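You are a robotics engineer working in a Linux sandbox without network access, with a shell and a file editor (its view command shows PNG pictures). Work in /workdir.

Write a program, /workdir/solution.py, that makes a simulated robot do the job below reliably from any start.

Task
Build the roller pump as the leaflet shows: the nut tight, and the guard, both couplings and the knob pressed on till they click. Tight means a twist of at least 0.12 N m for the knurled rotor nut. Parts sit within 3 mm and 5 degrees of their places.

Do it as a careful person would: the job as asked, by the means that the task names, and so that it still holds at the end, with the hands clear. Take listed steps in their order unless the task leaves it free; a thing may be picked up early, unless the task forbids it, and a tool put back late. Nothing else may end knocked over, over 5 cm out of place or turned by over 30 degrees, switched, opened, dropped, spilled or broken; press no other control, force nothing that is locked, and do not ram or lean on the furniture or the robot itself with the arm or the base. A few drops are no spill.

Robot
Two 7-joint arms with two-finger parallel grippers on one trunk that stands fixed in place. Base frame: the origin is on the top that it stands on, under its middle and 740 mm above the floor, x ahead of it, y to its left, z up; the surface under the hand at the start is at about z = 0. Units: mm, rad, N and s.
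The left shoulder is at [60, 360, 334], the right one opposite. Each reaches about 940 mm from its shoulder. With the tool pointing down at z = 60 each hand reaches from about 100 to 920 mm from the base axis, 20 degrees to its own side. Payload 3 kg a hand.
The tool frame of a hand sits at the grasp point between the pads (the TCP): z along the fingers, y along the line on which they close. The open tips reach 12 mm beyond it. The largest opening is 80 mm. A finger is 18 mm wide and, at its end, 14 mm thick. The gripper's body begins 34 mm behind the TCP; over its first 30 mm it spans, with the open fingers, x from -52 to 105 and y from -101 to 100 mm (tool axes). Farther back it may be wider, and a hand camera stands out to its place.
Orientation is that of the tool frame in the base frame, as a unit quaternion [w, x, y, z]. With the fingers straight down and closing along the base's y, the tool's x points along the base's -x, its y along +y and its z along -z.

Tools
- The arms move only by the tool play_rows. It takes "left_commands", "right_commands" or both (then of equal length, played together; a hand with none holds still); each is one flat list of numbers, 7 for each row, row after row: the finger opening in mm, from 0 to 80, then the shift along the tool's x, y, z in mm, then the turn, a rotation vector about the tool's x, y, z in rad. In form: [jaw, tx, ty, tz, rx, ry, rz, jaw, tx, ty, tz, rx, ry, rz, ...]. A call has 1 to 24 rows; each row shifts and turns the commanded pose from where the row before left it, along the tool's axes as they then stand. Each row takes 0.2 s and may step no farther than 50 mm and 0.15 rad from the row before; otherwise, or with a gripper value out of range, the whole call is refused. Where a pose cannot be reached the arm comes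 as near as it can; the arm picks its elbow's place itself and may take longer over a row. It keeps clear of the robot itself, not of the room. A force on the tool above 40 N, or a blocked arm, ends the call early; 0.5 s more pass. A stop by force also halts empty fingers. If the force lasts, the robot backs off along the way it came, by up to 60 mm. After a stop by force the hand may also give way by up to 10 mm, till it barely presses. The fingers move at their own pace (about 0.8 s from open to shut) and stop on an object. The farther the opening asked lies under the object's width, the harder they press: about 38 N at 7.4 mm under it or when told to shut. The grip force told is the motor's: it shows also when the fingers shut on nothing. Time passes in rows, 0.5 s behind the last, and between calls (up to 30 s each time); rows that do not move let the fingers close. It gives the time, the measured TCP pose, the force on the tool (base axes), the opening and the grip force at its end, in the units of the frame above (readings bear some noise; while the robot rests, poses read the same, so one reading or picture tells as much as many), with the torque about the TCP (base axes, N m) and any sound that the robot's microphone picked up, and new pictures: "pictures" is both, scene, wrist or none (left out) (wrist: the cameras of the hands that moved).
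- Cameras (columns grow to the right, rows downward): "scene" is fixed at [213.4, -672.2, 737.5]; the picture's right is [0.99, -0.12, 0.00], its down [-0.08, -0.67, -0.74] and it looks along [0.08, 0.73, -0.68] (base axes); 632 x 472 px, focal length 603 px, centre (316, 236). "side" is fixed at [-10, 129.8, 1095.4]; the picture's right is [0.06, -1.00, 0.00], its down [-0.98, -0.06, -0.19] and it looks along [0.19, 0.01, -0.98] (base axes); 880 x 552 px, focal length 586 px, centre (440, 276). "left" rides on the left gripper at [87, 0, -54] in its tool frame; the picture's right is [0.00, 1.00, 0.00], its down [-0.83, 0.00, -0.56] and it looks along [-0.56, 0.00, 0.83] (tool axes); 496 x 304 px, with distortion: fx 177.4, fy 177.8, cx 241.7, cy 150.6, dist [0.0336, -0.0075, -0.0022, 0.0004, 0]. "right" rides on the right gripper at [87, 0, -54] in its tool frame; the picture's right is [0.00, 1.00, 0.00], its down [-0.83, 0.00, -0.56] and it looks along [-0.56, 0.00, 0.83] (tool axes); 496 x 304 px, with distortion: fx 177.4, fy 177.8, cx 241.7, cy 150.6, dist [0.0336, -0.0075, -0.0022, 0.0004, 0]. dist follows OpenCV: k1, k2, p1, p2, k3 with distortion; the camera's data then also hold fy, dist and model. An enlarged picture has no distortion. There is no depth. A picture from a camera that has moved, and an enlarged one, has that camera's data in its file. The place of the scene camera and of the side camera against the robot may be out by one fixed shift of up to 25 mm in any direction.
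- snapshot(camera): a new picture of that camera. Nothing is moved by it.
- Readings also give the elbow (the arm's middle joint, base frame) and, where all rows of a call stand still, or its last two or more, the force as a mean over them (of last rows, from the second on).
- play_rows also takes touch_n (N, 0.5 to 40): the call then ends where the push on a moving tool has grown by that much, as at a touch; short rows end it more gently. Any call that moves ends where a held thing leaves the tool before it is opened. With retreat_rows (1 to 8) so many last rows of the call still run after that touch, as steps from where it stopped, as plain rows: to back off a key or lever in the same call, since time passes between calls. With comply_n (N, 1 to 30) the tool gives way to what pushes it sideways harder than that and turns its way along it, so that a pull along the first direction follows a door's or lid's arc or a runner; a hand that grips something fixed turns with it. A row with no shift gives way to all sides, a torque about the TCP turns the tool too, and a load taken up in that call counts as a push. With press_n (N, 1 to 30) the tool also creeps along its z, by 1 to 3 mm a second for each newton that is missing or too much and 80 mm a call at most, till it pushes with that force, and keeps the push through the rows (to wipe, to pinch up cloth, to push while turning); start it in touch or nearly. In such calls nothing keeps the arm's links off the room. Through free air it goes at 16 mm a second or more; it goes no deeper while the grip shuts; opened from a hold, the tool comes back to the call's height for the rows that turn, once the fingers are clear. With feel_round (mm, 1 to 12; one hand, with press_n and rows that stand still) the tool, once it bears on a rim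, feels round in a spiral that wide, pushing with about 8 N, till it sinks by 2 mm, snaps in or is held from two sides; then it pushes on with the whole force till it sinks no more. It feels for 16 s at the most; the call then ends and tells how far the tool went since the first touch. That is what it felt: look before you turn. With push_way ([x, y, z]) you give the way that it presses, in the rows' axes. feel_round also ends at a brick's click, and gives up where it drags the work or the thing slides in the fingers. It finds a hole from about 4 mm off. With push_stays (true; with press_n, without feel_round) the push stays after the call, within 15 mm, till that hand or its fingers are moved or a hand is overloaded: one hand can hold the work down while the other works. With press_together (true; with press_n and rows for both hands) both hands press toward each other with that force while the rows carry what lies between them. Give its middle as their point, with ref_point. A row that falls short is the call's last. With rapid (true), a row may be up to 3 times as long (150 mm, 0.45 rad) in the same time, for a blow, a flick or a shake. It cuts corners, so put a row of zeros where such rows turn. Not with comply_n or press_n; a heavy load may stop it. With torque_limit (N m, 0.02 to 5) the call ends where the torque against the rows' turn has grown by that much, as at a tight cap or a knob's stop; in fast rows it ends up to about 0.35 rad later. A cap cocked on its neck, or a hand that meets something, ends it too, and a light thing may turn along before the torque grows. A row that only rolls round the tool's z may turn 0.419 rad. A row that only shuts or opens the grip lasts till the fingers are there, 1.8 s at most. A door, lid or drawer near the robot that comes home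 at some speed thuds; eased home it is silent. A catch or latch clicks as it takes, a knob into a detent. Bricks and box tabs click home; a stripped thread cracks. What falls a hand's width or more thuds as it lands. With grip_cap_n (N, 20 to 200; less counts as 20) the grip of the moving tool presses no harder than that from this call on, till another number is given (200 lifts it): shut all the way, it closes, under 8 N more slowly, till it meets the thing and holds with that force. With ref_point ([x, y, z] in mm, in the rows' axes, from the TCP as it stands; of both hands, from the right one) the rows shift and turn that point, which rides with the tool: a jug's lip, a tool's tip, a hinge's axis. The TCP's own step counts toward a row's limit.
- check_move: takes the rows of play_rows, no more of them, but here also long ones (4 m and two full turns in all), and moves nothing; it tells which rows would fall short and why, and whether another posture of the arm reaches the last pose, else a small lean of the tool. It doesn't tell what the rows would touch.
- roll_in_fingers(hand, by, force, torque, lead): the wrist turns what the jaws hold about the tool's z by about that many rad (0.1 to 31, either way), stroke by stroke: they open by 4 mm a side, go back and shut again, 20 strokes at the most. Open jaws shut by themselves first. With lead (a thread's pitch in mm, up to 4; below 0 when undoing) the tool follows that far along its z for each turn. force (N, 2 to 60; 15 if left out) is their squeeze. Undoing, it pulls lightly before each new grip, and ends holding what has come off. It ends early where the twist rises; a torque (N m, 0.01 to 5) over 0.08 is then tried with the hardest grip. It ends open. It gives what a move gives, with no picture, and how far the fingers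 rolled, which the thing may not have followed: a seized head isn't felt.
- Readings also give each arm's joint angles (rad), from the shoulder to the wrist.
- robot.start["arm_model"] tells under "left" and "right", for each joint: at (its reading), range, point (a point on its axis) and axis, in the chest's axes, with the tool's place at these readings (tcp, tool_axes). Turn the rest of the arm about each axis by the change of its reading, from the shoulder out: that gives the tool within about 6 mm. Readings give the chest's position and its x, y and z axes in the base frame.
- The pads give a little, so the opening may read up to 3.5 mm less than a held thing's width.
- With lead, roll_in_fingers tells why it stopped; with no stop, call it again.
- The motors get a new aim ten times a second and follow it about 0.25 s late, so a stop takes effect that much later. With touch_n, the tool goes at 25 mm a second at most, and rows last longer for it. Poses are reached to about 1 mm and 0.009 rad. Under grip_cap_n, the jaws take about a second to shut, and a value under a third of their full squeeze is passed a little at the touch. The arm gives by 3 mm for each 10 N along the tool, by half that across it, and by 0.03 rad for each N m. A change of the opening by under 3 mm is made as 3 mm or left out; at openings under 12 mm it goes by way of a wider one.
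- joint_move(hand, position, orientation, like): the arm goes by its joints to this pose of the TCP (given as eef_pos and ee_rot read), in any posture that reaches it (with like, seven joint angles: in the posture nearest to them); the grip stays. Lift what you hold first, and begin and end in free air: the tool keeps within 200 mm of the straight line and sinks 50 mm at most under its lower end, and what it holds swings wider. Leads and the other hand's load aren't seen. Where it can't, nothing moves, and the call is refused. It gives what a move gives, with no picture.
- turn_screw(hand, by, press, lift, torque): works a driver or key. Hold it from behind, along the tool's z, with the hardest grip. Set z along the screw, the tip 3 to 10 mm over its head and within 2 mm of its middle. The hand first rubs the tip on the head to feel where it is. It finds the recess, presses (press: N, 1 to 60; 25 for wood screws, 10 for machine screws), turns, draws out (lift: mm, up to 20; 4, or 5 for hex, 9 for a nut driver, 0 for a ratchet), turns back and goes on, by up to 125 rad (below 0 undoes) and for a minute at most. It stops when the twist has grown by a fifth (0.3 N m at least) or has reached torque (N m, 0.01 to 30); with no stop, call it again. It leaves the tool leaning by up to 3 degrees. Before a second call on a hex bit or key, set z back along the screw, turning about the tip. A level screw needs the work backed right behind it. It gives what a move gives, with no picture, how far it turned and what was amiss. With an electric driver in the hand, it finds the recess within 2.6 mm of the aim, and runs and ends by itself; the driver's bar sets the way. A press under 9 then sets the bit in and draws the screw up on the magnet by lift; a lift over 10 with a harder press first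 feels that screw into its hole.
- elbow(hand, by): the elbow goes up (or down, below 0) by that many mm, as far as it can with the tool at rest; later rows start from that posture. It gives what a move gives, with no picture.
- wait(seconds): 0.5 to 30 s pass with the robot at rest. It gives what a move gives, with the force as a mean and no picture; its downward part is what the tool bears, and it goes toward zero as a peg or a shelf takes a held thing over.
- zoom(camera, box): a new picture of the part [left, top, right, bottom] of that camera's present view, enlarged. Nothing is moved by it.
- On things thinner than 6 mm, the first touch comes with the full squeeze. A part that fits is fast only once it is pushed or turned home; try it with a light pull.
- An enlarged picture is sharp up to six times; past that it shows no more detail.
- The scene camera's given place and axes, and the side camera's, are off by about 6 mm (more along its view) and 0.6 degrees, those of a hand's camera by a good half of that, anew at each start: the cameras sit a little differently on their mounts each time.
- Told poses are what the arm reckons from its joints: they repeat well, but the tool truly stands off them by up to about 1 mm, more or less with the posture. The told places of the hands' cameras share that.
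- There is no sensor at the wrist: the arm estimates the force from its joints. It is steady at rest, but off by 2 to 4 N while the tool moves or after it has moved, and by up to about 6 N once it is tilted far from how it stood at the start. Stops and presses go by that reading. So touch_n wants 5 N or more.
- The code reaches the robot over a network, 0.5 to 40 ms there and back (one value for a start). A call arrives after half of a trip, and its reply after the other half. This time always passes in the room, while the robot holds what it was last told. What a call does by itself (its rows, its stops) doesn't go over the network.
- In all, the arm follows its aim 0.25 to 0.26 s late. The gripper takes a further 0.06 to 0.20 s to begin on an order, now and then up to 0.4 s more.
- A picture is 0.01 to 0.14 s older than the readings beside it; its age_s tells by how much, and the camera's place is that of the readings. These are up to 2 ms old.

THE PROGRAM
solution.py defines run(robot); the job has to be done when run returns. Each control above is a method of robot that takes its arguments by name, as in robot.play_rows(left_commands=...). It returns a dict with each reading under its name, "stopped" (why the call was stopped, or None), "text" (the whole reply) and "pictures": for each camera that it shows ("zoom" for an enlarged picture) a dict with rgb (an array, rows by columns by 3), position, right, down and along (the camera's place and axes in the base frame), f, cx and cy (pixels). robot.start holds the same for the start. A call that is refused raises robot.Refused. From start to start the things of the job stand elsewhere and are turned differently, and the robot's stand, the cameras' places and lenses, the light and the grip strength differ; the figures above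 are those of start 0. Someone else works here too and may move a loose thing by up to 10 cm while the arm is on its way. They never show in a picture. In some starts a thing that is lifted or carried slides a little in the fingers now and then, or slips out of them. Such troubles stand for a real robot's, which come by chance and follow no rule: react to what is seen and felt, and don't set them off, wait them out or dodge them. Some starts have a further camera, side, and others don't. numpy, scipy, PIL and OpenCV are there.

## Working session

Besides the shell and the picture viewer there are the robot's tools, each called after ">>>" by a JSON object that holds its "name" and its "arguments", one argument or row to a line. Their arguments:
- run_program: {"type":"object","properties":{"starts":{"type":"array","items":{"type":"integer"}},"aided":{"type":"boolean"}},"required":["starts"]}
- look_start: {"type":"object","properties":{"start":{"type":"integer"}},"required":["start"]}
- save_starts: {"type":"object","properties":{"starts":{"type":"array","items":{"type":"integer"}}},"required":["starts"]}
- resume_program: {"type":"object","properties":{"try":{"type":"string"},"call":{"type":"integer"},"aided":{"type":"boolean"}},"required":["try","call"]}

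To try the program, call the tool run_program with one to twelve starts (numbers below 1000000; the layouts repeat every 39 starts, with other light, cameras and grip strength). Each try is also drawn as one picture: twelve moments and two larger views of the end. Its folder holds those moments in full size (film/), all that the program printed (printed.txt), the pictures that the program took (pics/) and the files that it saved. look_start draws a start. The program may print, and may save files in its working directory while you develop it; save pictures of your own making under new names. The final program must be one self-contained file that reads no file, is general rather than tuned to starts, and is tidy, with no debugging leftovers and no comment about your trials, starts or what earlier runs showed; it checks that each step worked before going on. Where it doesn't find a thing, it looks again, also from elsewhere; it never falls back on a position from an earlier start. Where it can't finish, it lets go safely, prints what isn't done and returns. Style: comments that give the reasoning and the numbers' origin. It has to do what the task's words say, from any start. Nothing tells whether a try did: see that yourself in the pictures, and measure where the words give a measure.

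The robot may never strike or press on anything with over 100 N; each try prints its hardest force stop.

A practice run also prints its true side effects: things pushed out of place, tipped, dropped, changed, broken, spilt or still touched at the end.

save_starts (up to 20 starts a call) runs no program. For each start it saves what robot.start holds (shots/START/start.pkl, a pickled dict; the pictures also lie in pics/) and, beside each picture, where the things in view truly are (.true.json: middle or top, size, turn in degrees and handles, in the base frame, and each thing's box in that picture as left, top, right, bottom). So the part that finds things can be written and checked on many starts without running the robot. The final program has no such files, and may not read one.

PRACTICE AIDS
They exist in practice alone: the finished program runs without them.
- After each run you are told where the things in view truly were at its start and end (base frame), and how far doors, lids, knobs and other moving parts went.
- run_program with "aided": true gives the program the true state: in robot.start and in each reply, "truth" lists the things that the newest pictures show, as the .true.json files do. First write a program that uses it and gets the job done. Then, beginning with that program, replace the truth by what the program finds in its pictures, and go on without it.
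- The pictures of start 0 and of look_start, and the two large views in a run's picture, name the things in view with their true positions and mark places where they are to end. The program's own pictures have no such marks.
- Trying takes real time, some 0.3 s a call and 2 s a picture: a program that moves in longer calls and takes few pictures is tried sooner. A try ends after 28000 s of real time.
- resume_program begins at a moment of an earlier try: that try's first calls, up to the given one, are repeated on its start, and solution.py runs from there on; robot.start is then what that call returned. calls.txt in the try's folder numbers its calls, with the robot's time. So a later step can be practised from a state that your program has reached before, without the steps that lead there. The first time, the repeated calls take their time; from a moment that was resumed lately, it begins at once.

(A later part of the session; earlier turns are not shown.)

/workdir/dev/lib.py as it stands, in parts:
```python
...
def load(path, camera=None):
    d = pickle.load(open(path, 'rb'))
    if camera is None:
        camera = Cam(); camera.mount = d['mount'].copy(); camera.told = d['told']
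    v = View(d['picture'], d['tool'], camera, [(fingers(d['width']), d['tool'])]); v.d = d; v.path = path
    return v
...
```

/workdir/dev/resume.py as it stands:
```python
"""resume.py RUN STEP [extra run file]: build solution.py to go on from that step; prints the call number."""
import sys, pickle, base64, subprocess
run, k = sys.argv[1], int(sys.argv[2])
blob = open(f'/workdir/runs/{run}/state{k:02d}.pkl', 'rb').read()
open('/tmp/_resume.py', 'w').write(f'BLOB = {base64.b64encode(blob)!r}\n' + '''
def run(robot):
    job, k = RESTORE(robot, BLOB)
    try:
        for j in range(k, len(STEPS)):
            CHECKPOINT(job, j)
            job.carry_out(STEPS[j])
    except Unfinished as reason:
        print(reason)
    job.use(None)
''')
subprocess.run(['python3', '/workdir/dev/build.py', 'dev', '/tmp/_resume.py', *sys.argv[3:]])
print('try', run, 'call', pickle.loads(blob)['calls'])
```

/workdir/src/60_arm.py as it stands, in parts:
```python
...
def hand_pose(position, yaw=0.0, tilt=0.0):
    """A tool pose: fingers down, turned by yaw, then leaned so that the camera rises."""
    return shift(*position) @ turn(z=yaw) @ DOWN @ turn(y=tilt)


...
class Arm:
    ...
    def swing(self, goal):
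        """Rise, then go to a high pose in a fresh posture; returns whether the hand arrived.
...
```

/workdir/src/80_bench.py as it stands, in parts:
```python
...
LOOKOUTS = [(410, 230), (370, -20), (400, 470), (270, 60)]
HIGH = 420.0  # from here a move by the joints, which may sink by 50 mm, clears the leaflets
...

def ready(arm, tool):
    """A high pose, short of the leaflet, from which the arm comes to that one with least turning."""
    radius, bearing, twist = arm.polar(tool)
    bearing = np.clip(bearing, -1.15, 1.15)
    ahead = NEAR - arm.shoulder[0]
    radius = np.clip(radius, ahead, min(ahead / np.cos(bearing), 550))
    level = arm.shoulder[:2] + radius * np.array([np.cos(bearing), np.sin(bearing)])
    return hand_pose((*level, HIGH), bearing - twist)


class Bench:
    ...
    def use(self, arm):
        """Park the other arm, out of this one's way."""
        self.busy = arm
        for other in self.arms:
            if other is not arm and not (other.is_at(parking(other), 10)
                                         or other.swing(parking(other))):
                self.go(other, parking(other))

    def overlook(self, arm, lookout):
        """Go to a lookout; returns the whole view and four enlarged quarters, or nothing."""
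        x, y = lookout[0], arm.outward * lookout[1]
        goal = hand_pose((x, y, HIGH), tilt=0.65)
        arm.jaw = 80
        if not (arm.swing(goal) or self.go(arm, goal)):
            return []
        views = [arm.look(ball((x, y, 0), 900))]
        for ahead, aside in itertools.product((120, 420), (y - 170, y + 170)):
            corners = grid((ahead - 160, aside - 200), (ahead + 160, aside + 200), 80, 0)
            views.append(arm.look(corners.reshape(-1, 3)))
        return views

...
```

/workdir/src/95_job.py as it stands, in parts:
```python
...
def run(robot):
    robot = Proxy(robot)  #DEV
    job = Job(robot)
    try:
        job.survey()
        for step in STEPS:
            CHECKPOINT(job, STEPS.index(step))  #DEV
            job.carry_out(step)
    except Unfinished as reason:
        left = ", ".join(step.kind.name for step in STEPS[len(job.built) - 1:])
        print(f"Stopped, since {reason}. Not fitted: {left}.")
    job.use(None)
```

View /workdir/runs/034_start37/film.png

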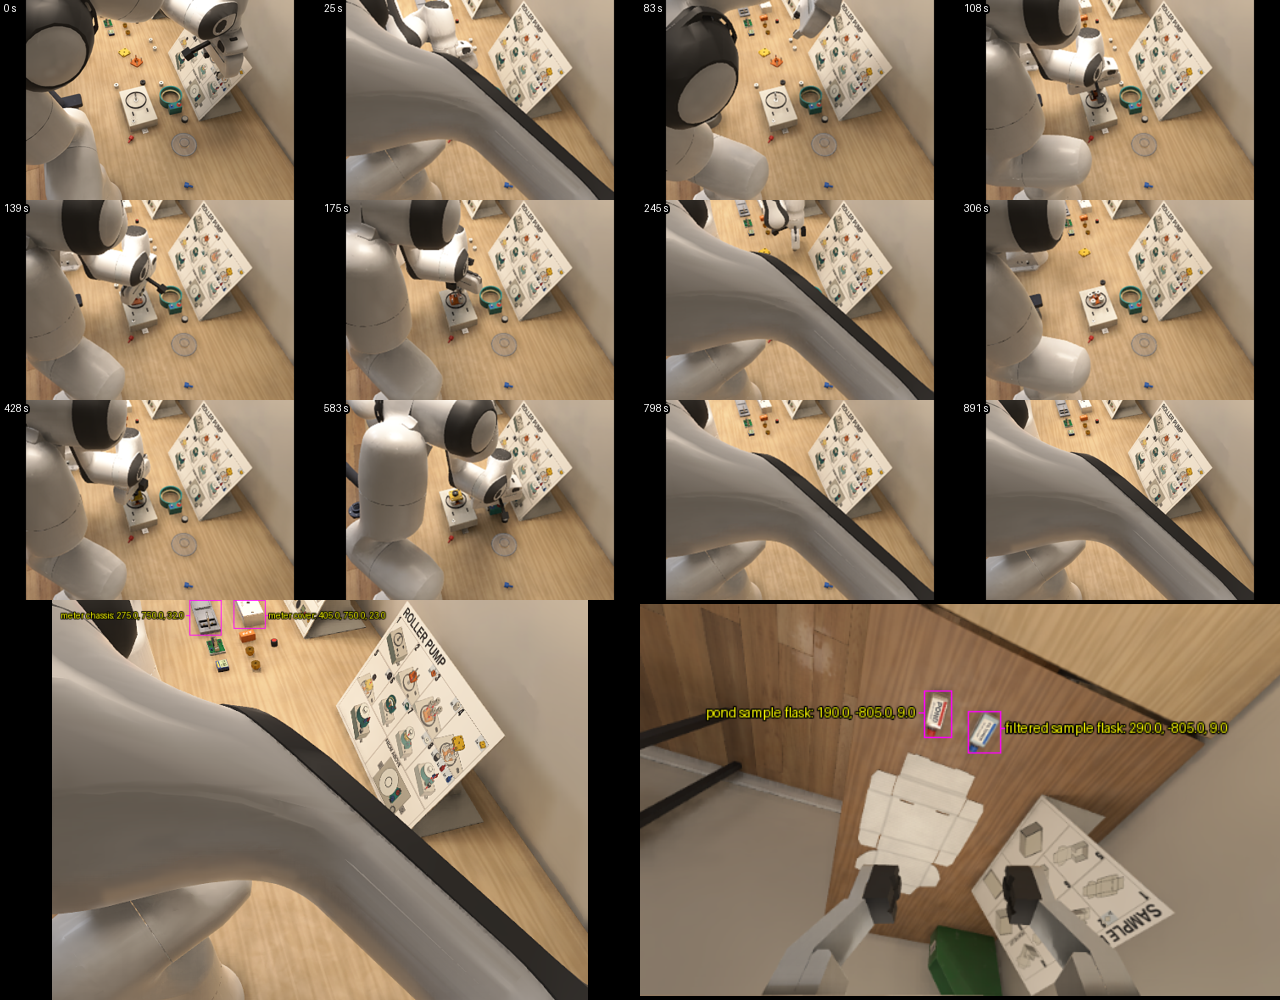

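```bash
cd /workdir && cut -c1-200 runs/029_start8/log.txt | head -70; echo; awk '/\] nut$/{f=1} f' runs/034_start8/log.txt | cut -c1-230 | head -24
```

```text
[71s v0] 146 272 left 
-0.50 | .   .  15o 15o 10o  5o 10o 15o 15o  .   .  |
-0.35 | .   .  25o 25o 20o 15o 20o 25o 25o  .   .  |
 0.70 | .   .   .   .  25  25  25   .   .   .   .  |
 0.85 | .  25o 15o 10  10  10  10  10  15o 25o  .  |
 1.00 | .  20o  5o  0o  0   0   0   0o  5o 20o  .  |
 1.15 | .  15o  0o  0o  0   0   0   0o  0o 15o  .  |
[160s v0] 146 272 right 
-0.50 | .   .  15o 15  10   5  10  15  15o  .   .  |
-0.35 | .   .  25  20o 20  15  20  25  25   .   .  |
 0.70 | .   .   .   .  25  25  25   .   .   .   .  |
 0.85 | .   .  10o 10  10  10  10  10  15o 25o  .  |
 1.00 | .   .   .   0o  0   0   0   0o  5o 20o  .  |
 1.15 | .   .   .   0o  0   0   0   0o  0o 15o  .  |
[227s v0] 11 256 left 
-0.50 | .   .   .   .   .   .   .   .  20o  .   .  |
 0.85 | .   .   .   .  25o 10o  .  15  15o  .   .  |
 1.00 | .   .   .   .  20o  5o  .   .  10o  .   .  |
 1.15 | .   .   .   .  15o  0o  .   .   5o 25o  .  |
[304s v0] 11 256 right 
-0.50 | .   .   .   .   .  25o 20  20  20o  .   .  |
-0.35 | .   .   .   .   .   .   .  25   .   .   .  |
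 0.85 | .   .   .   .  25o 10o  .  15  15o  .   .  |
 1.00 | .   .   .   .  20o  5o  .   .  10o  .   .  |
 1.15 | .   .   .   .  15o  .   .   .   5o 25o  .  |
[374s v0] 175 -362 left 
-0.50 | .   .   .   .  15o 10o 15o 20  25o  .   .  |
-0.35 | .   .   .   .   .  20o 25o  .   .   .   .  |
 0.85 | .   .   .   .   .  15  15  20  20o  .   .  |
 1.00 | .   .   .   .   .   .   0o  0o 10o  .   .  |
 1.15 | .   .   .   .   .   .   0o  0o  5o 25o  .  |
[433s v0] 175 -362 right 
-0.50 | .   .  20o 20o 15o 10o 15o 20o 25o  .   .  |
-0.35 | .   .   .  25o 25o 20o 25o  .   .   .   .  |
 0.85 | .  25o 20o 15  15  15  15  20  20o  .   .  |
 1.00 | .  20o  5o  0o  0   0   0o  0o 10o  .   .  |
 1.15 | .  15o  0o  0o  0   0   0o  0o  5o 25o  .  |

[483s v54] nut
[521s v54]   no plan [[], [14.9, 14.9, 15.0]]
[521s v54]   no plan []
[882s v54]   no plan [[9.2, 9.2, 9.2], [5.3, 5.3, 5.3]]
[882s v54]   MISHAP the nut is where no hand can get at it
[883s v54] nut
[890s v54]   plan left 0 81 2.37 [337.49 490.83   7.  ] [411.74 413.52  15.24] 24 0.45 0.83
[893s v55]   hover [-1.86 -3.93  0.  ] 0.28
[893s v55]   flipped 0.18
[893s v55]   MISHAP the nut is not where it was seen
[894s v55] nut
[894s v55]   no plan [[], []]
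[901s v55]   plan left 0 285 5.89 [158.19 632.54  11.95] [403.   420.24  11.9 ] 14.76 3.55 0.55
[904s v56]   hover [ 0.23 -2.71  0.  ] 0.37
[904s v56]   flipped 0.36
[904s v56]   MISHAP the nut is not where it was seen
[905s v56] nut
[905s v56]   no plan [[], []]
[909s v56]    swing refused left [ 299.18 -135.37  420.  ] it found no way there; nothing moved
[910s v56]   plan left 0 18 10.98 [ 345.18 -228.92   11.95] [446.99 163.68  11.9 ] 24.54 3.25 0.25
[914s v57]   hover [3.95 5.15 0.  ] 0.15
[914s v57]   flipped 0.18
[914s v57]   MISHAP the nut is not where it was seen
[916s v57] nut
```

```bash
cd /workdir && python3 - <<'E'
import pickle, numpy as np
st=pickle.load(open('shots/8/start.pkl','rb'))
np.set_printoptions(precision=3,suppress=True)
for k,v in st['arm_model']['left'].items(): print(k, np.array(v).tolist())
print(st['arm_model']['right']['range'])
print([k for k in st])
E
```

```text
at [0.34418, 0.06266, 0.0918, 1.88688, -0.00646, 1.19223, 0.43878]
range [[-2.86234, 2.86234], [-1.72788, 1.72788], [-2.86234, 2.86234], [0.10472, 3.03687], [-2.86234, 2.86234], [-0.57596, 3.12414], [-3.64774, 2.07694]]
point [[60.0, 360.0, 0.0], [60.0, 360.0, 0.0], [78.6, 353.3, 315.4], [153.2, 318.5, 310.3], [504.2, 154.7, 245.0], [504.2, 154.7, 245.0], [583.9, 117.4, 138.1]]
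axis [[0.0, 0.0, -1.0], [0.3374, 0.9413, 0.0], [-0.0589, 0.0211, -0.998], [0.4222, 0.9065, -0.0057], [-0.8415, 0.3942, 0.3695], [0.4244, 0.9055, 0.0003], [-0.0003, -0.0002, 1.0]]
slides [False, False, False, False, False, False, False]
tcp [583.9, 117.4, 38.1]
tool_axes [[-1.0, -0.0005, -0.0003], [-0.0005, 1.0, 0.0002], [0.0003, 0.0002, -1.0]]
[[-2.86234, 2.86234], [-1.72788, 1.72788], [-2.86234, 2.86234], [0.10472, 3.03687], [-2.86234, 2.86234], [-0.57596, 3.12414], [-3.64774, 2.07694]]
['stopped', 'text', 'clock', 'left_eef_pos', 'left_ee_rot', 'left_force', 'left_moment', 'left_gripper_width', 'left_finger_force', 'left_joint angles', 'left_elbow', 'right_eef_pos', 'right_ee_rot', 'right_force', 'right_moment', 'right_gripper_width', 'right_finger_force', 'right_joint angles', 'right_elbow', 'chest position', 'chest axes', 'pictures', 'arm_model']
```

```bash
cd /workdir && cat > dev/sub.py <<'E'
def sub(p,a,b):
    p='/workdir/src/'+p if '/' not in p else p
    s=open(p).read(); assert s.count(a)==1,(p,a,s.count(a)); open(p,'w').write(s.replace(a,b))
def cut(p,a,b,new):
    p='/workdir/src/'+p if '/' not in p else p
    s=open(p).read(); i=s.index(a); j=s.index(b,i) if b else len(s); open(p,'w').write(s[:i]+new+s[j:])
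E
python3 - <<'E'
exec(open('dev/sub.py').read())
sub('80_bench.py','''def ready(arm, tool):''','''def looking_down(arm, lookout):
    """The pose at a lookout: the hand leans by as much as the camera is tilted on it."""
    return hand_pose((lookout[0], arm.outward * lookout[1], HIGH), tilt=0.65)


def ready(arm, tool):''')
sub('80_bench.py','''        x, y = lookout[0], arm.outward * lookout[1]
        goal = hand_pose((x, y, HIGH), tilt=0.65)
        arm.jaw = 80
''','''        goal, arm.jaw = looking_down(arm, lookout), 80
        x, y = goal[:2, 3]
''')
sub('95_job.py','''    job.use(None)''','''    job.use(None)
    for arm in job.arms:
        arm.swing(looking_down(arm, LOOKOUTS[0]))''')
sub('dev/resume.py','''    job.use(None)''','''    job.use(None)
    for arm in job.arms: arm.swing(looking_down(arm, LOOKOUTS[0]))''')
E
python3 dev/build.py dev && timeout 500 python3 dev/mock.py 2>&1 | tail -3
```

```text
Stopped, since the pump's base was not found. Not fitted: rotor, roller, roller, roller, roller, plate, nut, cassette, guard, knob, outlet coupling, inlet coupling.
mock ok 35
```

>>> {"name": "run_program", "arguments": {
  "starts": [20,30,38,4,5,15,19,46,50,2]
}}

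```text
start 20: the program ran to its end; ended at 1066 s after 705 calls; force stops 2, the hardest at 51 N; side effects: none; picture: runs/035_start20/film.png
truly, at the start (base frame, mm): pump rotor middle [163.0, 76.0, 16.0], turned 88.0 degrees; nylon roller middle [348.0, 477.0, 9.0], turned 65.0 degrees; nylon roller middle [178.0, 201.0, 9.0], turned -154.0 degrees; nylon roller middle [95.0, 197.0, 9.0], turned -128.0 degrees; nylon roller middle [375.0, 233.0, 9.0], turned -130.0 degrees; rotor plate middle [191.0, 371.0, 4.0], turned 28.0 degrees; hose cassette middle [303.0, 382.0, 25.0], turned 92.0 degrees; knurled rotor nut middle [425.0, 413.0, 7.0], turned -83.0 degrees; rotor guard middle [214.0, -107.0, 12.0], turned -133.0 degrees; inlet coupling middle [193.0, 250.0, 9.0], turned 52.0 degrees; outlet coupling middle [299.0, -244.0, 9.0], turned -44.0 degrees; speed knob middle [488.0, -178.0, 9.0], turned 28.0 degrees; pump leaflet middle [574.0, 199.0, 133.0], turned -90.0 degrees; thumb nut middle [360.0, 655.0, 9.0], turned 90.0 degrees; thumb nut middle [360.0, 720.0, 9.0], turned 90.0 degrees; reading knob middle [435.0, 740.0, 9.0], turned 90.0 degrees
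truly, at the end (base frame, mm): pump rotor middle [275.0, 172.0, 64.0], turned -180.0 degrees; nylon roller middle [292.0, 155.0, 65.0], turned -25.0 degrees; nylon roller middle [292.0, 189.0, 65.0], turned 72.0 degrees; nylon roller middle [259.0, 155.0, 65.0], turned 78.0 degrees; rotor plate middle [276.0, 171.0, 78.0], turned -180.0 degrees; hose cassette middle [275.0, 160.0, 71.0], turned -90.0 degrees; knurled rotor nut middle [275.0, 172.0, 90.0], turned -155.0 degrees; rotor guard middle [275.0, 173.0, 93.0], turned -119.0 degrees; inlet coupling middle [259.0, 112.0, 102.0], turned -105.0 degrees; outlet coupling middle [290.0, 112.0, 102.0], turned -30.0 degrees; speed knob middle [239.0, 78.0, 57.0], turned 43.0 degrees; pump leaflet middle [574.0, 199.0, 133.0], turned -90.0 degrees
truly, parts that move: white sample box wall top turns from 90 (shut) to 0 (open) degrees: -0 at the start, -0 to -0 on the way, -0 at the end; white sample box inner wall turns from 90 (shut) to 0 (open) degrees: -0 at the start, -0 to -0 on the way, -0 at the end; white sample box front wall turns from 90 (shut) to 0 (open) degrees: -0 at the start, -0 to -0 on the way, -0 at the end

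start 30: the program ran to its end; ended at 1047 s after 708 calls; force stops 1, the hardest at 40 N; side effects: none; picture: runs/035_start30/film.png
truly, at the start (base frame, mm): pump rotor middle [102.0, 172.0, 16.0], turned -16.0 degrees; nylon roller middle [328.0, -155.0, 9.0], turned -26.0 degrees; nylon roller middle [242.0, -173.0, 9.0], turned 115.0 degrees; nylon roller middle [449.0, 230.0, 9.0], turned -64.0 degrees; nylon roller middle [185.0, 311.0, 9.0], turned -149.0 degrees; rotor plate middle [414.0, 154.0, 4.0], turned 136.0 degrees; hose cassette middle [423.0, -97.0, 25.0], turned -91.0 degrees; knurled rotor nut middle [398.0, 235.0, 7.0], turned -36.0 degrees; rotor guard middle [218.0, -266.0, 12.0], turned -75.0 degrees; inlet coupling middle [330.0, -226.0, 9.0], turned -32.0 degrees; outlet coupling middle [416.0, 47.0, 9.0], turned 20.0 degrees; speed knob middle [156.0, -102.0, 9.0], turned -60.0 degrees; pump leaflet middle [597.0, -10.0, 133.0], turned -88.0 degrees
truly, at the end (base frame, mm): pump rotor middle [275.0, -28.0, 64.0], turned 1.0 degrees; nylon roller middle [258.0, -12.0, 65.0], turned 169.0 degrees; nylon roller middle [258.0, -45.0, 65.0], turned 96.0 degrees; nylon roller middle [292.0, -45.0, 65.0], turned -34.0 degrees; nylon roller middle [291.0, -11.0, 65.0], turned 15.0 degrees; rotor plate middle [275.0, -28.0, 78.0], turned 0.0 degrees; hose cassette middle [275.0, -41.0, 71.0], turned -90.0 degrees; knurled rotor nut middle [275.0, -28.0, 90.0], turned -22.0 degrees; rotor guard middle [275.0, -28.0, 93.0], turned 6.0 degrees; inlet coupling middle [260.0, -89.0, 102.0], turned -150.0 degrees; outlet coupling middle [291.0, -89.0, 102.0], turned -60.0 degrees; speed knob middle [239.0, -122.0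, 57.0], turned -150.0 degrees; pump leaflet middle [597.0, -10.0, 133.0], turned -88.0 degrees
Trying again: the roller slipped out of the fingers.

start 38: the program ran to its end; ended at 808 s after 519 calls; force stops 0; side effects: none; picture: runs/035_start38/film.png
truly, at the start (base frame, mm): pump rotor middle [93.0, -37.0, 16.0], turned 60.0 degrees; nylon roller middle [170.0, 23.0, 9.0], turned 66.0 degrees; nylon roller middle [369.0, -103.0, 9.0], turned -168.0 degrees; nylon roller middle [328.0, 114.0, 9.0], turned -31.0 degrees; nylon roller middle [112.0, 207.0, 9.0], turned 78.0 degrees; rotor plate middle [319.0, 253.0, 4.0], turned -156.0 degrees; hose cassette middle [453.0, -48.0, 25.0], turned 89.0 degrees; knurled rotor nut middle [472.0, 89.0, 7.0], turned 175.0 degrees; rotor guard middle [235.0, -237.0, 12.0], turned -54.0 degrees; inlet coupling middle [501.0, -359.0, 9.0], turned -133.0 degrees; outlet coupling middle [360.0, -328.0, 9.0], turned -28.0 degrees; speed knob middle [433.0, -165.0, 9.0], turned -77.0 degrees; pump leaflet middle [619.0, -63.0, 133.0], turned -90.0 degrees
truly, at the end (base frame, mm): pump rotor middle [275.0, -28.0, 64.0], turned 1.0 degrees; nylon roller middle [258.0, -11.0, 65.0], turned 52.0 degrees; nylon roller middle [258.0, -44.0, 65.0], turned 58.0 degrees; nylon roller middle [291.0, -10.0, 65.0], turned -44.0 degrees; nylon roller middle [292.0, -44.0, 65.0], turned 109.0 degrees; rotor plate middle [275.0, -27.0, 78.0], turned 90.0 degrees; hose cassette middle [275.0, -41.0, 71.0], turned -90.0 degrees; knurled rotor nut middle [275.0, -28.0, 90.0], turned -110.0 degrees; rotor guard middle [275.0, -28.0, 93.0], turned 6.0 degrees; inlet coupling middle [260.0, -89.0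, 102.0], turned -176.0 degrees; outlet coupling middle [291.0, -89.0, 102.0], turned -31.0 degrees; speed knob middle [239.0, -122.0, 57.0], turned -62.0 degrees; pump leaflet middle [619.0, -63.0, 133.0], turned -90.0 degrees
Trying again: the inlet coupling could not be carried to its place.

start 4: the program ran to its end; ended at 1268 s after 1286 calls; force stops 0; side effects: none; picture: runs/035_start4/film.png
truly, at the start (base frame, mm): pump rotor middle [328.0, 338.0, 16.0], turned -13.0 degrees; nylon roller middle [262.0, -116.0, 9.0], turned 23.0 degrees; nylon roller middle [146.0, 272.0, 9.0], turned 43.0 degrees; nylon roller middle [348.0, -176.0, 9.0], turned 28.0 degrees; nylon roller middle [498.0, 296.0, 9.0], turned 157.0 degrees; rotor plate middle [341.0, 223.0, 4.0], turned 97.0 degrees; hose cassette middle [71.0, 144.0, 25.0], turned -49.0 degrees; knurled rotor nut middle [423.0, 135.0, 7.0], turned 169.0 degrees; rotor guard middle [123.0, -170.0, 12.0], turned 85.0 degrees; inlet coupling middle [455.0, -26.0, 9.0], turned -112.0 degrees; outlet coupling middle [123.0, -18.0, 9.0], turned 59.0 degrees; speed knob middle [310.0, -130.0, 9.0], turned -2.0 degrees; pump leaflet middle [598.0, -74.0, 133.0], turned -92.0 degrees; thumb nut middle [360.0, 555.0, 9.0], turned 90.0 degrees; reading knob middle [435.0, 640.0, 9.0], turned 90.0 degrees; thumb nut middle [360.0, 620.0, 9.0], turned 90.0 degrees
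truly, at the end (base frame, mm): pump rotor middle [275.0, 72.0, 64.0], turned 91.0 degrees; nylon roller middle [291.0, 89.0, 65.0], turned 22.0 degrees; nylon roller middle [128.0, 277.0, 9.0], turned 54.0 degrees; nylon roller middle [258.0, 55.0, 65.0], turned 1.0 degrees; nylon roller middle [292.0, 55.0, 65.0], turned -23.0 degrees; rotor plate middle [341.0, 223.0, 4.0], turned 97.0 degrees; hose cassette middle [71.0, 144.0, 25.0], turned -49.0 degrees; knurled rotor nut middle [423.0, 135.0, 7.0], turned 169.0 degrees; rotor guard middle [123.0, -170.0, 12.0], turned 85.0 degrees; inlet coupling middle [455.0, -26.0, 9.0], turned -112.0 degrees; outlet coupling middle [123.0, -18.0, 9.0], turned 59.0 degrees; speed knob middle [310.0, -130.0, 9.0], turned -2.0 degrees; pump leaflet middle [598.0, -74.0, 133.0], turned -92.0 degrees
Trying again: the roller was not between the fingers.
Trying again: the roller is not where it was seen.
Trying again: the roller is where no hand can get at it.
Trying again: the roller is not where it was seen.
Trying again: the roller is not where it was seen.
Trying again: the roller is not where it was seen.
Trying again: the roller is not where it was seen.
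Trying again: the roller is not where it was seen.
Trying again: the roller is where no hand can get at it.
Trying again: the roller is not where it was seen.
Trying again: the roller is not where it was seen.
Trying again: the roller is not where it was seen.
Trying again: the roller is not where it was seen.
Stopped, since the roller could not be fitted. Not fitted: roller, plate, nut, cassette, guard, knob, outlet coupling, inlet coupling.

start 5: the program ran to its end; ended at 1489 s after 1078 calls; force stops 0; side effects: none; picture: runs/035_start5/film.png
truly, at the start (base frame, mm): pump rotor middle [208.0, 169.0, 16.0], turned 174.0 degrees; nylon roller middle [97.0, 21.0, 9.0], turned -40.0 degrees; nylon roller middle [488.0, 132.0, 9.0], turned -82.0 degrees; nylon roller middle [247.0, 13.0, 9.0], turned 175.0 degrees; nylon roller middle [296.0, 35.0, 9.0], turned -141.0 degrees; rotor plate middle [396.0, 110.0, 4.0], turned -164.0 degrees; hose cassette middle [432.0, -21.0, 25.0], turned 107.0 degrees; knurled rotor nut middle [186.0, -28.0, 7.0], turned -128.0 degrees; rotor guard middle [270.0, -345.0, 12.0], turned 107.0 degrees; inlet coupling middle [398.0, -207.0, 9.0], turned -171.0 degrees; outlet coupling middle [175.0, -362.0, 9.0], turned -121.0 degrees; speed knob middle [465.0, -372.0, 9.0], turned 149.0 degrees; pump leaflet middle [624.0, -142.0, 133.0], turned -90.0 degrees
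truly, at the end (base frame, mm): pump rotor middle [275.0, -128.0, 64.0], turned -90.0 degrees; nylon roller middle [259.0, -145.0, 65.0], turned -42.0 degrees; nylon roller middle [258.0, -112.0, 65.0], turned -98.0 degrees; nylon roller middle [292.0, -112.0, 65.0], turned 163.0 degrees; nylon roller middle [292.0, -145.0, 65.0], turned 130.0 degrees; rotor plate middle [276.0, -128.0, 78.0], turned 180.0 degrees; hose cassette middle [275.0, -141.0, 71.0], turned -90.0 degrees; knurled rotor nut middle [275.0, -128.0, 90.0], turned -173.0 degrees; rotor guard middle [275.0, -128.0, 93.0], turned 122.0 degrees; inlet coupling middle [398.0, -207.0, 9.0], turned -171.0 degrees; outlet coupling middle [175.0, -362.0, 9.0], turned -121.0 degrees; speed knob middle [430.0, -360.0, 9.0], turned 148.0 degrees; pump leaflet middle [624.0, -142.0, 133.0], turned -90.0 degrees; thumb nut middle [360.0, 355.0, 9.0], turned 90.0 degrees
Trying again: the roller was not between the fingers.
Trying again: the roller is not where it was seen.
Trying again: the roller is not where it was seen.
Trying again: the roller is not where it was seen.
Stopped, since the knob could not be fitted. Not fitted: knob, outlet coupling, inlet coupling.

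start 15: the program ran to its end; ended at 1074 s after 749 calls; force stops 0; side effects: none; picture: runs/035_start15/film.png
truly, at the start (base frame, mm): pump rotor middle [300.0, 117.0, 16.0], turned 140.0 degrees; nylon roller middle [355.0, 237.0, 9.0], turned 93.0 degrees; nylon roller middle [421.0, 161.0, 9.0], turned -67.0 degrees; nylon roller middle [354.0, 40.0, 9.0], turned 39.0 degrees; nylon roller middle [245.0, 393.0, 9.0], turned -9.0 degrees; rotor plate middle [152.0, 240.0, 4.0], turned -9.0 degrees; hose cassette middle [380.0, -57.0, 25.0], turned -96.0 degrees; knurled rotor nut middle [226.0, 149.0, 7.0], turned 72.0 degrees; rotor guard middle [289.0, -368.0, 12.0], turned -52.0 degrees; inlet coupling middle [232.0, -198.0, 9.0], turned -178.0 degrees; outlet coupling middle [107.0, 2.0, 9.0], turned 121.0 degrees; pump leaflet middle [569.0, -50.0, 133.0], turned -90.0 degrees
truly, at the end (base frame, mm): pump rotor middle [225.0, -28.0, 64.0], turned 91.0 degrees; nylon roller middle [241.0, -11.0, 65.0], turned 49.0 degrees; nylon roller middle [208.0, -44.0, 65.0], turned 128.0 degrees; nylon roller middle [208.0, -11.0, 65.0], turned 100.0 degrees; nylon roller middle [242.0, -44.0, 65.0], turned 17.0 degrees; rotor plate middle [225.0, -27.0, 78.0], turned 0.0 degrees; hose cassette middle [225.0, -42.0, 71.0], turned -90.0 degrees; knurled rotor nut middle [225.0, -28.0, 90.0], turned 43.0 degrees; rotor guard middle [225.0, -29.0, 93.0], turned 99.0 degrees; inlet coupling middle [209.0, -90.0, 102.0], turned -138.0 degrees; outlet coupling middle [241.0, -90.0, 102.0], turned -74.0 degrees; speed knob middle [189.0, -122.0, 57.0], turned -131.0 degrees; pump leaflet middle [569.0, -50.0, 133.0], turned -90.0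 degrees
Trying again: the roller is not where it was seen.

start 19: the program ran to its end; ended at 1533 s after 972 calls; force stops 0; side effects: none; picture: runs/035_start19/film.png
truly, at the start (base frame, mm): pump rotor middle [128.0, -143.0, 16.0], turned -116.0 degrees; nylon roller middle [26.0, 207.0, 9.0], turned -101.0 degrees; nylon roller middle [338.0, 68.0, 9.0], turned -117.0 degrees; nylon roller middle [336.0, 159.0, 9.0], turned 50.0 degrees; nylon roller middle [245.0, 158.0, 9.0], turned 35.0 degrees; rotor plate middle [192.0, 282.0, 4.0], turned 8.0 degrees; hose cassette middle [362.0, -36.0, 25.0], turned 147.0 degrees; knurled rotor nut middle [314.0, 270.0, 7.0], turned -4.0 degrees; rotor guard middle [481.0, -221.0, 12.0], turned -64.0 degrees; inlet coupling middle [406.0, 91.0, 9.0], turned 75.0 degrees; outlet coupling middle [321.0, -166.0, 9.0], turned -118.0 degrees; speed knob middle [243.0, -257.0, 9.0], turned 133.0 degrees; pump leaflet middle [557.0, 131.0, 133.0], turned -92.0 degrees; thumb nut middle [310.0, 505.0, 9.0], turned 90.0 degrees
truly, at the end (base frame, mm): pump rotor middle [225.0, 22.0, 64.0], turned -91.0 degrees; nylon roller middle [26.0, 207.0, 9.0], turned -101.0 degrees; nylon roller middle [241.0, 5.0, 65.0], turned 167.0 degrees; nylon roller middle [208.0, 6.0, 65.0], turned -9.0 degrees; nylon roller middle [208.0, 39.0, 65.0], turned 48.0 degrees; rotor plate middle [192.0, 282.0, 4.0], turned 8.0 degrees; hose cassette middle [362.0, -36.0, 25.0], turned 147.0 degrees; knurled rotor nut middle [314.0, 270.0, 7.0], turned -4.0 degrees; rotor guard middle [481.0, -221.0, 12.0], turned -64.0 degrees; inlet coupling middle [406.0, 91.0, 9.0], turned 75.0 degrees; outlet coupling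 middle [321.0, -166.0, 9.0], turned -118.0 degrees; speed knob middle [243.0, -257.0, 9.0], turned 133.0 degrees; pump leaflet middle [557.0, 131.0, 133.0], turned -92.0 degrees
Trying again: the roller or something near it was in the hand's way.
Trying again: the roller is not where it was seen.
Trying again: the roller is not where it was seen.
Trying again: the roller is not where it was seen.
Trying again: the roller is not where it was seen.
Trying again: the roller could not be reached.
Trying again: the roller is not where it was seen.
Trying again: the roller is not where it was seen.
Trying again: the roller is not where it was seen.
Trying again: the roller or something near it was in the hand's way.
Trying again: the roller is not where it was seen.
Trying again: the roller is not where it was seen.
Trying again: the roller is not where it was seen.
Stopped, since the roller could not be fitted. Not fitted: roller, plate, nut, cassette, guard, knob, outlet coupling, inlet coupling.

start 46: the program ran to its end; ended at 846 s after 575 calls; force stops 0; side effects: none; picture: runs/035_start46/film.png
truly, at the start (base frame, mm): pump rotor middle [117.0, -49.0, 16.0], turned 98.0 degrees; nylon roller middle [384.0, 52.0, 9.0], turned -139.0 degrees; nylon roller middle [380.0, 159.0, 9.0], turned 152.0 degrees; nylon roller middle [127.0, 23.0, 9.0], turned 88.0 degrees; nylon roller middle [367.0, -16.0, 9.0], turned 141.0 degrees; rotor plate middle [163.0, 166.0, 4.0], turned -127.0 degrees; hose cassette middle [407.0, -155.0, 25.0], turned -15.0 degrees; knurled rotor nut middle [228.0, 229.0, 7.0], turned -177.0 degrees; rotor guard middle [227.0, -233.0, 12.0], turned -95.0 degrees; inlet coupling middle [461.0, 95.0, 9.0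], turned -31.0 degrees; outlet coupling middle [320.0, 126.0, 9.0], turned 50.0 degrees; speed knob middle [338.0, -280.0, 9.0], turned -118.0 degrees; pump leaflet middle [619.0, -50.0, 133.0], turned -90.0 degrees
truly, at the end (base frame, mm): pump rotor middle [275.0, -28.0, 64.0], turned -178.0 degrees; nylon roller middle [292.0, -44.0, 65.0], turned -79.0 degrees; nylon roller middle [258.0, -12.0, 65.0], turned -132.0 degrees; nylon roller middle [291.0, -11.0, 65.0], turned 89.0 degrees; nylon roller middle [259.0, -45.0, 65.0], turned -6.0 degrees; rotor plate middle [275.0, -29.0, 78.0], turned 180.0 degrees; hose cassette middle [275.0, -41.0, 71.0], turned -90.0 degrees; knurled rotor nut middle [275.0, -28.0, 90.0], turned 156.0 degrees; rotor guard middle [275.0, -28.0, 93.0], turned -64.0 degrees; inlet coupling middle [260.0, -89.0, 102.0], turned -151.0 degrees; outlet coupling middle [291.0, -89.0, 102.0], turned -30.0 degrees; speed knob middle [239.0, -122.0, 57.0], turned -103.0 degrees; pump leaflet middle [619.0, -50.0, 133.0], turned -90.0 degrees
Trying again: the plate slipped out of the fingers.

start 50: the program ran to its end; ended at 744 s after 479 calls; force stops 0; side effects: none; picture: runs/035_start50/film.png
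truly, at the start (base frame, mm): pump rotor middle [115.0, -151.0, 16.0], turned 17.0 degrees; nylon roller middle [339.0, 103.0, 9.0], turned -139.0 degrees; nylon roller middle [436.0, 213.0, 9.0], turned -176.0 degrees; nylon roller middle [279.0, 155.0, 9.0], turned 19.0 degrees; nylon roller middle [203.0, 244.0, 9.0], turned -8.0 degrees; rotor plate middle [370.0, 344.0, 4.0], turned 103.0 degrees; hose cassette middle [432.0, -58.0, 25.0], turned 72.0 degrees; knurled rotor nut middle [363.0, 170.0, 7.0], turned 89.0 degrees; rotor guard middle [302.0, -265.0, 12.0], turned -115.0 degrees; inlet coupling middle [395.0, 118.0, 9.0], turned 172.0 degrees; outlet coupling middle [487.0, -240.0, 9.0], turned 171.0 degrees; speed knob middle [453.0, -421.0, 9.0], turned -130.0 degrees; pump leaflet middle [622.0, -70.0, 133.0], turned -91.0 degrees; reading knob middle [435.0, 540.0, 9.0], turned 90.0 degrees
truly, at the end (base frame, mm): pump rotor middle [275.0, -28.0, 64.0], turned 178.0 degrees; nylon roller middle [258.0, -44.0, 65.0], turned 161.0 degrees; nylon roller middle [292.0, -12.0, 65.0], turned -56.0 degrees; nylon roller middle [292.0, -45.0, 65.0], turned 46.0 degrees; nylon roller middle [259.0, -11.0, 65.0], turned 36.0 degrees; rotor plate middle [275.0, -28.0, 78.0], turned 90.0 degrees; hose cassette middle [275.0, -42.0, 71.0], turned -90.0 degrees; knurled rotor nut middle [275.0, -28.0, 90.0], turned 58.0 degrees; rotor guard middle [275.0, -29.0, 93.0], turned -149.0 degrees; inlet coupling middle [260.0, -90.0, 102.0], turned -151.0 degrees; outlet coupling middle [291.0, -90.0, 102.0], turned -30.0 degrees; speed knob middle [239.0, -122.0, 57.0], turned -73.0 degrees; pump leaflet middle [622.0, -70.0, 133.0], turned -91.0 degrees

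start 2: the program ran to its end; ended at 1146 s after 784 calls; force stops 0; side effects: none; picture: runs/035_start2/film.png
truly, at the start (base frame, mm): pump rotor middle [492.0, 146.0, 16.0], turned 94.0 degrees; nylon roller middle [446.0, 66.0, 9.0], turned 122.0 degrees; nylon roller middle [354.0, 48.0, 9.0], turned -59.0 degrees; nylon roller middle [242.0, 61.0, 9.0], turned 34.0 degrees; nylon roller middle [398.0, 265.0, 9.0], turned -4.0 degrees; rotor plate middle [180.0, -54.0, 4.0], turned -65.0 degrees; hose cassette middle [392.0, -76.0, 25.0], turned 46.0 degrees; knurled rotor nut middle [54.0, -105.0, 7.0], turned -86.0 degrees; rotor guard middle [359.0, -339.0, 12.0], turned 1.0 degrees; inlet coupling middle [202.0, -272.0, 9.0], turned 154.0 degrees; outlet coupling middle [503.0, -507.0, 9.0], turned 100.0 degrees; speed knob middle [327.0, -468.0, 9.0], turned 173.0 degrees; pump leaflet middle [617.0, -179.0, 133.0], turned -88.0 degrees
truly, at the end (base frame, mm): pump rotor middle [275.0, -128.0, 64.0], turned 90.0 degrees; nylon roller middle [292.0, -144.0, 65.0], turned 38.0 degrees; nylon roller middle [258.0, -145.0, 65.0], turned -94.0 degrees; nylon roller middle [258.0, -111.0, 65.0], turned 108.0 degrees; nylon roller middle [291.0, -111.0, 65.0], turned -123.0 degrees; rotor plate middle [274.0, -129.0, 78.0], turned -180.0 degrees; hose cassette middle [276.0, -142.0, 71.0], turned -90.0 degrees; knurled rotor nut middle [275.0, -128.0, 90.0], turned 19.0 degrees; rotor guard middle [276.0, -129.0, 93.0], turned 24.0 degrees; inlet coupling middle [202.0, -272.0, 9.0], turned 154.0 degrees; outlet coupling middle [503.0, -507.0, 9.0], turned 100.0 degrees; speed knob middle [419.0, -409.0, 13.0], turned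 113.0 degrees; pump leaflet middle [617.0, -179.0, 133.0], turned -88.0 degrees; thumb nut middle [360.0, 355.0, 9.0], turned 90.0 degrees
Trying again: the guard slipped out of the fingers.
Trying again: the knob slipped out of the fingers.
Trying again: the knob is not where it was seen.
Trying again: the knob is the other way up.
Trying again: the knob is not where it was seen.
Trying again: the knob is the other way up.
Stopped, since the knob could not be fitted. Not fitted: knob, outlet coupling, inlet coupling.
```

```bash
cd /workdir; awk '/\] knob$/{f=1} f' runs/035_start5/log.txt | cut -c1-200 | head -32; echo ======; awk '/\] knob$/{f=1} f' runs/035_start2/log.txt | cut -c1-200 | head -90
```

```text
[1195s v97] knob
[1195s v97]   no plan [[], []]
[1195s v97]   no plan []
[1213s v97]   plan right 0 468 2.43 [ 464.83 -370.93    8.75] [ 410.   -440.      0.41] 26 0.00 0.00
[1216s v98]   hover [-0.27 -0.91  0.  ] 0.88
[1216s v98]   flipped 0.54
[1221s v99]   down [-0.02 -0.01  0.  ] [0.87, 0.84] [-0.13  0.49 -0.4 ]
[1222s v99]   gripped 24.80 [-0.019, 0.384, -0.005, 2.653, 0.023, 0.106, -0.831]
[1240s v99]     #508 play_rows [410.5, -440.0, 15.4] stop 10 (right hand): touch
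[1243s v99] knob
[1281s v109] loose kno411,-439:1.00 out175,-361L:0.63 kno361,354:0.55 kno434,436:0.53 kno383,580L:0.50 kno296,553L:0.48 kno398,-209L:0.45
[1281s v109]   no plan [[], []]
[1281s v109]   no plan []
[1299s v109]   plan right 0 882 1.42 [ 410.83 -439.33    8.75] [ 440.   -360.      0.41] 26 0.00 0.00
[1304s v110]   hover [-1.01 -1.    0.  ] 0.85
[1304s v110]   flipped 0.53
[1309s v111]   down [-0.24 -0.1   0.45] [0.82, 0.79] [-0.24  0.24  0.  ]
[1311s v111]   gripped 24.50 [-0.204, 0.339, -0.012, 2.787, 0.023, 0.017, -0.761]
[1330s v111] knob
[1367s v121] loose kno441,-359:1.00 out175,-362L:0.61 kno383,581L:0.58 kno360,354:0.57 inl397,-207L:0.43 kno268,488L:0.41
[1367s v121]   no plan [[], []]
[1367s v121]   no plan []
[1381s v121]   plan right 0 591 1.43 [ 440.87 -358.73    8.75] [ 410.   -440.      0.41] 26 0.00 0.00
[1384s v122]   hover [-0.37 -0.44  0.  ] 0.88
[1384s v122]   flipped 0.50
[1388s v123]   down [ 0.04 -0.05  0.04] [0.88, 0.72] [-0.05 -0.23 -0.5 ]
[1389s v123]   gripped 24.80 [0.012, 0.358, -0.007, 2.726, 0.009, 0.052, -0.792]
[1400s v123]     #591 play_rows [410.1, -439.7, 15.4] stop 9 (right hand): touch
[1403s v123] knob
[1428s v133] loose kno411,-439:1.00 out175,-361L:0.60 kno359,354:0.54 kno398,-208L:0.44 kno256,555L:0.43 kno295,563L:0.40
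[1428s v133]   no plan [[], []]
[1428s v133]   no plan []
======
[1105s v88] knob
[1105s v88]   no plan [[], []]
[1105s v88]   no plan []
[1124s v88]   plan right 0 921 2.75 [ 327.66 -468.94    8.75] [ 410.   -490.      0.66] 26 0.30 0.30
[1126s v89]   hover [-0.68  0.69  0.  ] 0.90
[1126s v89]   flipped 0.59
[1130s v90]   down [ 0.06  0.09 -0.16] [0.89, 0.57] [ 0.5  -0.04 -0.13]
[1132s v90]   gripped 25.10 [-0.38, 0.255, -0.007, 2.826, -0.091, 0.361, -0.037]
[1152s v90] knob
[1180s v100] loose kno409,-492:0.75 kno434,436:0.54 kno359,354:0.53 inl202,-272L:0.49 kno384,580L:0.49 kno297,554L:0.46 kno278,488:0.44 kno277,376L:0.44 kno267,458L:0.41
[1180s v100]   no plan [[], []]
[1180s v100]   no plan []
[1197s v100]   plan right 0 882 1.42 [ 409.21 -492.01    8.75] [ 430.   -410.      0.66] 26 0.00 0.00
[1201s v101]   hover [-0.73  1.24  0.  ] 0.85
[1201s v101]   flipped 0.62
[1205s v102]   down [-0.25 -0.1   0.29] [0.79, 0.7] [-0.32 -0.1   0.  ]
[1206s v102]   gripped 25.10 [-0.339, 0.351, -0.003, 2.749, 0.079, 0.042, -0.944]
[1212s v102]     #474 play_rows [429.8, -409.8, 53.8] stop 6 (right hand): the held thing left the tool
[1212s v102]   MISHAP the knob slipped out of the fingers
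[1213s v102] knob
[1242s v112] loose kno425,-411L:0.66 kno360,353:0.57 inl202,-272L:0.53 kno275,488L:0.51 kno428,580L:0.43
[1242s v112]   no plan [[], []]
[1257s v112]   plan right 0 783 1.44 [ 425.17 -411.15   12.99] [ 431.3  -330.11   13.65] 26 0.00 0.00
[1259s v113]   hover [-0.02  1.13  0.  ] 0.72
[1259s v113]   flipped 0.40
[1263s v114]   down [-0.02 -0.01  0.08] [0.71, 0.66] [1.   0.06 0.59]
[1264s v114]   gripped 24.80 [-0.131, 0.344, -0.002, 2.761, 0.024, 0.038, -0.764]
[1284s v114] knob
[1320s v124] loose inl202,-272L:0.50 kno359,354:0.50 kno441,-330L:0.49 kno295,555L:0.46 kno257,554L:0.45 kno279,376L:0.45
[1338s v124]   plan left 0 72 4.88 [358.68 353.63   8.75] [ 238.84 -222.06   48.05] 26 0.00 0.00
[1348s v125]   hover [3.43 1.32 0.  ] 0.19
[1349s v125]   flipped 0.26
[1349s v125]   MISHAP the knob is not where it was seen
[1350s v125] knob
[1350s v125]   no plan [[], []]
[1376s v125]   plan right 0 576 2.44 [ 440.74 -330.34   12.99] [ 412.47 -414.36   13.65] 26 0.00 0.00
[1380s v126]   hover [-1.08  0.63  0.  ] 0.59
[1380s v126]   flipped 0.38
[1386s v127]   down [-0.15  0.01  0.31] [0.59, 0.65] [-0.21  0.7  -0.21]
[1388s v127]   gripped 24.50 [0.077, 0.356, 0.0, 2.724, -0.024, 0.061, 0.07]
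[1410s v127] knob
[1449s v137] loose kno418,-412L:0.67 kno361,353:0.57 inl202,-272L:0.51 kno429,579L:0.46 kno265,457L:0.43 kno277,375L:0.42 kno385,579L:0.42
[1456s v137]   plan right 0 6 2.75 [ 418.25 -411.76   12.99] [ 438.87 -327.78    4.21] 26 0.45 0.83
[1460s v138]   hover [-0.5   0.91  0.  ] 0.46
[1460s v138]   flipped 0.72
[1460s v138]   MISHAP the knob is the other way up
[1462s v138] knob
[1462s v138]   no plan [[], []]
[1477s v138]   plan right 0 825 1.44 [ 419.07 -410.06   12.99] [ 431.3  -330.05   13.65] 26 0.00 0.00
[1480s v139]   hover [0.09 0.17 0.  ] 0.55
[1480s v139]   flipped 0.35
[1484s v140]   down [-0.15 -0.08  0.31] [0.57, 0.64] [-1.34 -0.16 -0.31]
[1485s v140]   gripped 24.50 [-0.129, 0.337, 0.0, 2.775, 0.031, 0.031, -0.71]
[1498s v140] knob
[1524s v150] loose kno434,435:0.61 kno440,-331L:0.58 kno360,353:0.58 inl202,-272L:0.51
[1534s v150]   plan left 0 72 3.23 [433.98 434.7    8.75] [ 238.84 -222.06   48.05] 26 0.00 0.00
[1537s v151]   hover [-0.75  1.81  0.  ] 0.20
[1537s v151]   flipped 0.22
[1537s v151]   MISHAP the knob is not where it was seen
[1539s v151] knob
[1546s v151]   plan right 0 6 3.67 [ 439.54 -331.33   12.99] [ 419.85 -407.51    4.21] 26 0.45 0.83
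[1549s v152]   hover [-1.62  0.36  0.  ] 0.40
[1549s v152]   flipped 0.61
[1549s v152]   MISHAP the knob is the other way up
[1550s v152] knob
[1550s v152]   no plan [[], []]
[1571s v152]   plan right 0 579 1.44 [ 439.46 -331.01   12.99] [ 412.39 -414.22   13.65] 26 0.00 0.00
[1573s v153]   hover [ 0.31 -0.12  0.  ] 0.57
[1573s v153]   flipped 0.34
[1577s v154]   down [-0.05  0.03  0.11] [0.58, 0.58] [ 0.32  0.12 -0.21]
[1578s v154]   gripped 24.50 [0.07, 0.356, 0.003, 2.726, -0.009, 0.059, 0.091]
[1586s v154]     #688 play_rows [419.4, -410.2, 15.7] stop 9 (right hand): touch
[1589s v154] knob
[1618s v164] loose kno418,-412L:0.69 inl202,-272L:0.51 kno277,375L:0.50 kno359,353:0.50 kno296,561L:0.45 kno279,486U:0.40
[1618s v164]   no plan [[], []]
[1636s v164]   plan right 0 831 1.44 [ 418.32 -412.3    12.99] [ 432.07 -333.57   13.65] 26 0.00 0.00
[1638s v165]   hover [1.15 1.7  0.  ] 0.59
[1638s v165]   flipped 0.36
[1642s v166]   down [-0.11 -0.07  0.31] [0.6, 0.66] [ 0.1  -0.2   0.39]
[1643s v166]   gripped 24.50 [-0.134, 0.34, 0.0, 2.777, 0.017, 0.026, -0.661]
[1655s v166] knob
[1685s v176] loose kno439,-330L:0.68 kno360,353:0.55 inl202,-272L:0.50 kno276,375L:0.49 kno429,579L:0.46 kno279,486U:0.41
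[1685s v176]   no plan [[], []]
[1699s v176]   plan right 0 582 1.42 [ 438.99 -330.35   12.99] [ 411.98 -413.38   13.65] 26 0.00 0.00
[1702s v177]   hover [0.6  0.99 0.  ] 0.55
[1702s v177]   flipped 0.35
[1706s v178]   down [-0.18 -0.03  0.39] [0.57, 0.65] [-0.18 -0.78  0.19]
[1708s v178]   gripped 24.80 [0.08, 0.358, -0.002, 2.723, 0.0, 0.061, -0.335]
```

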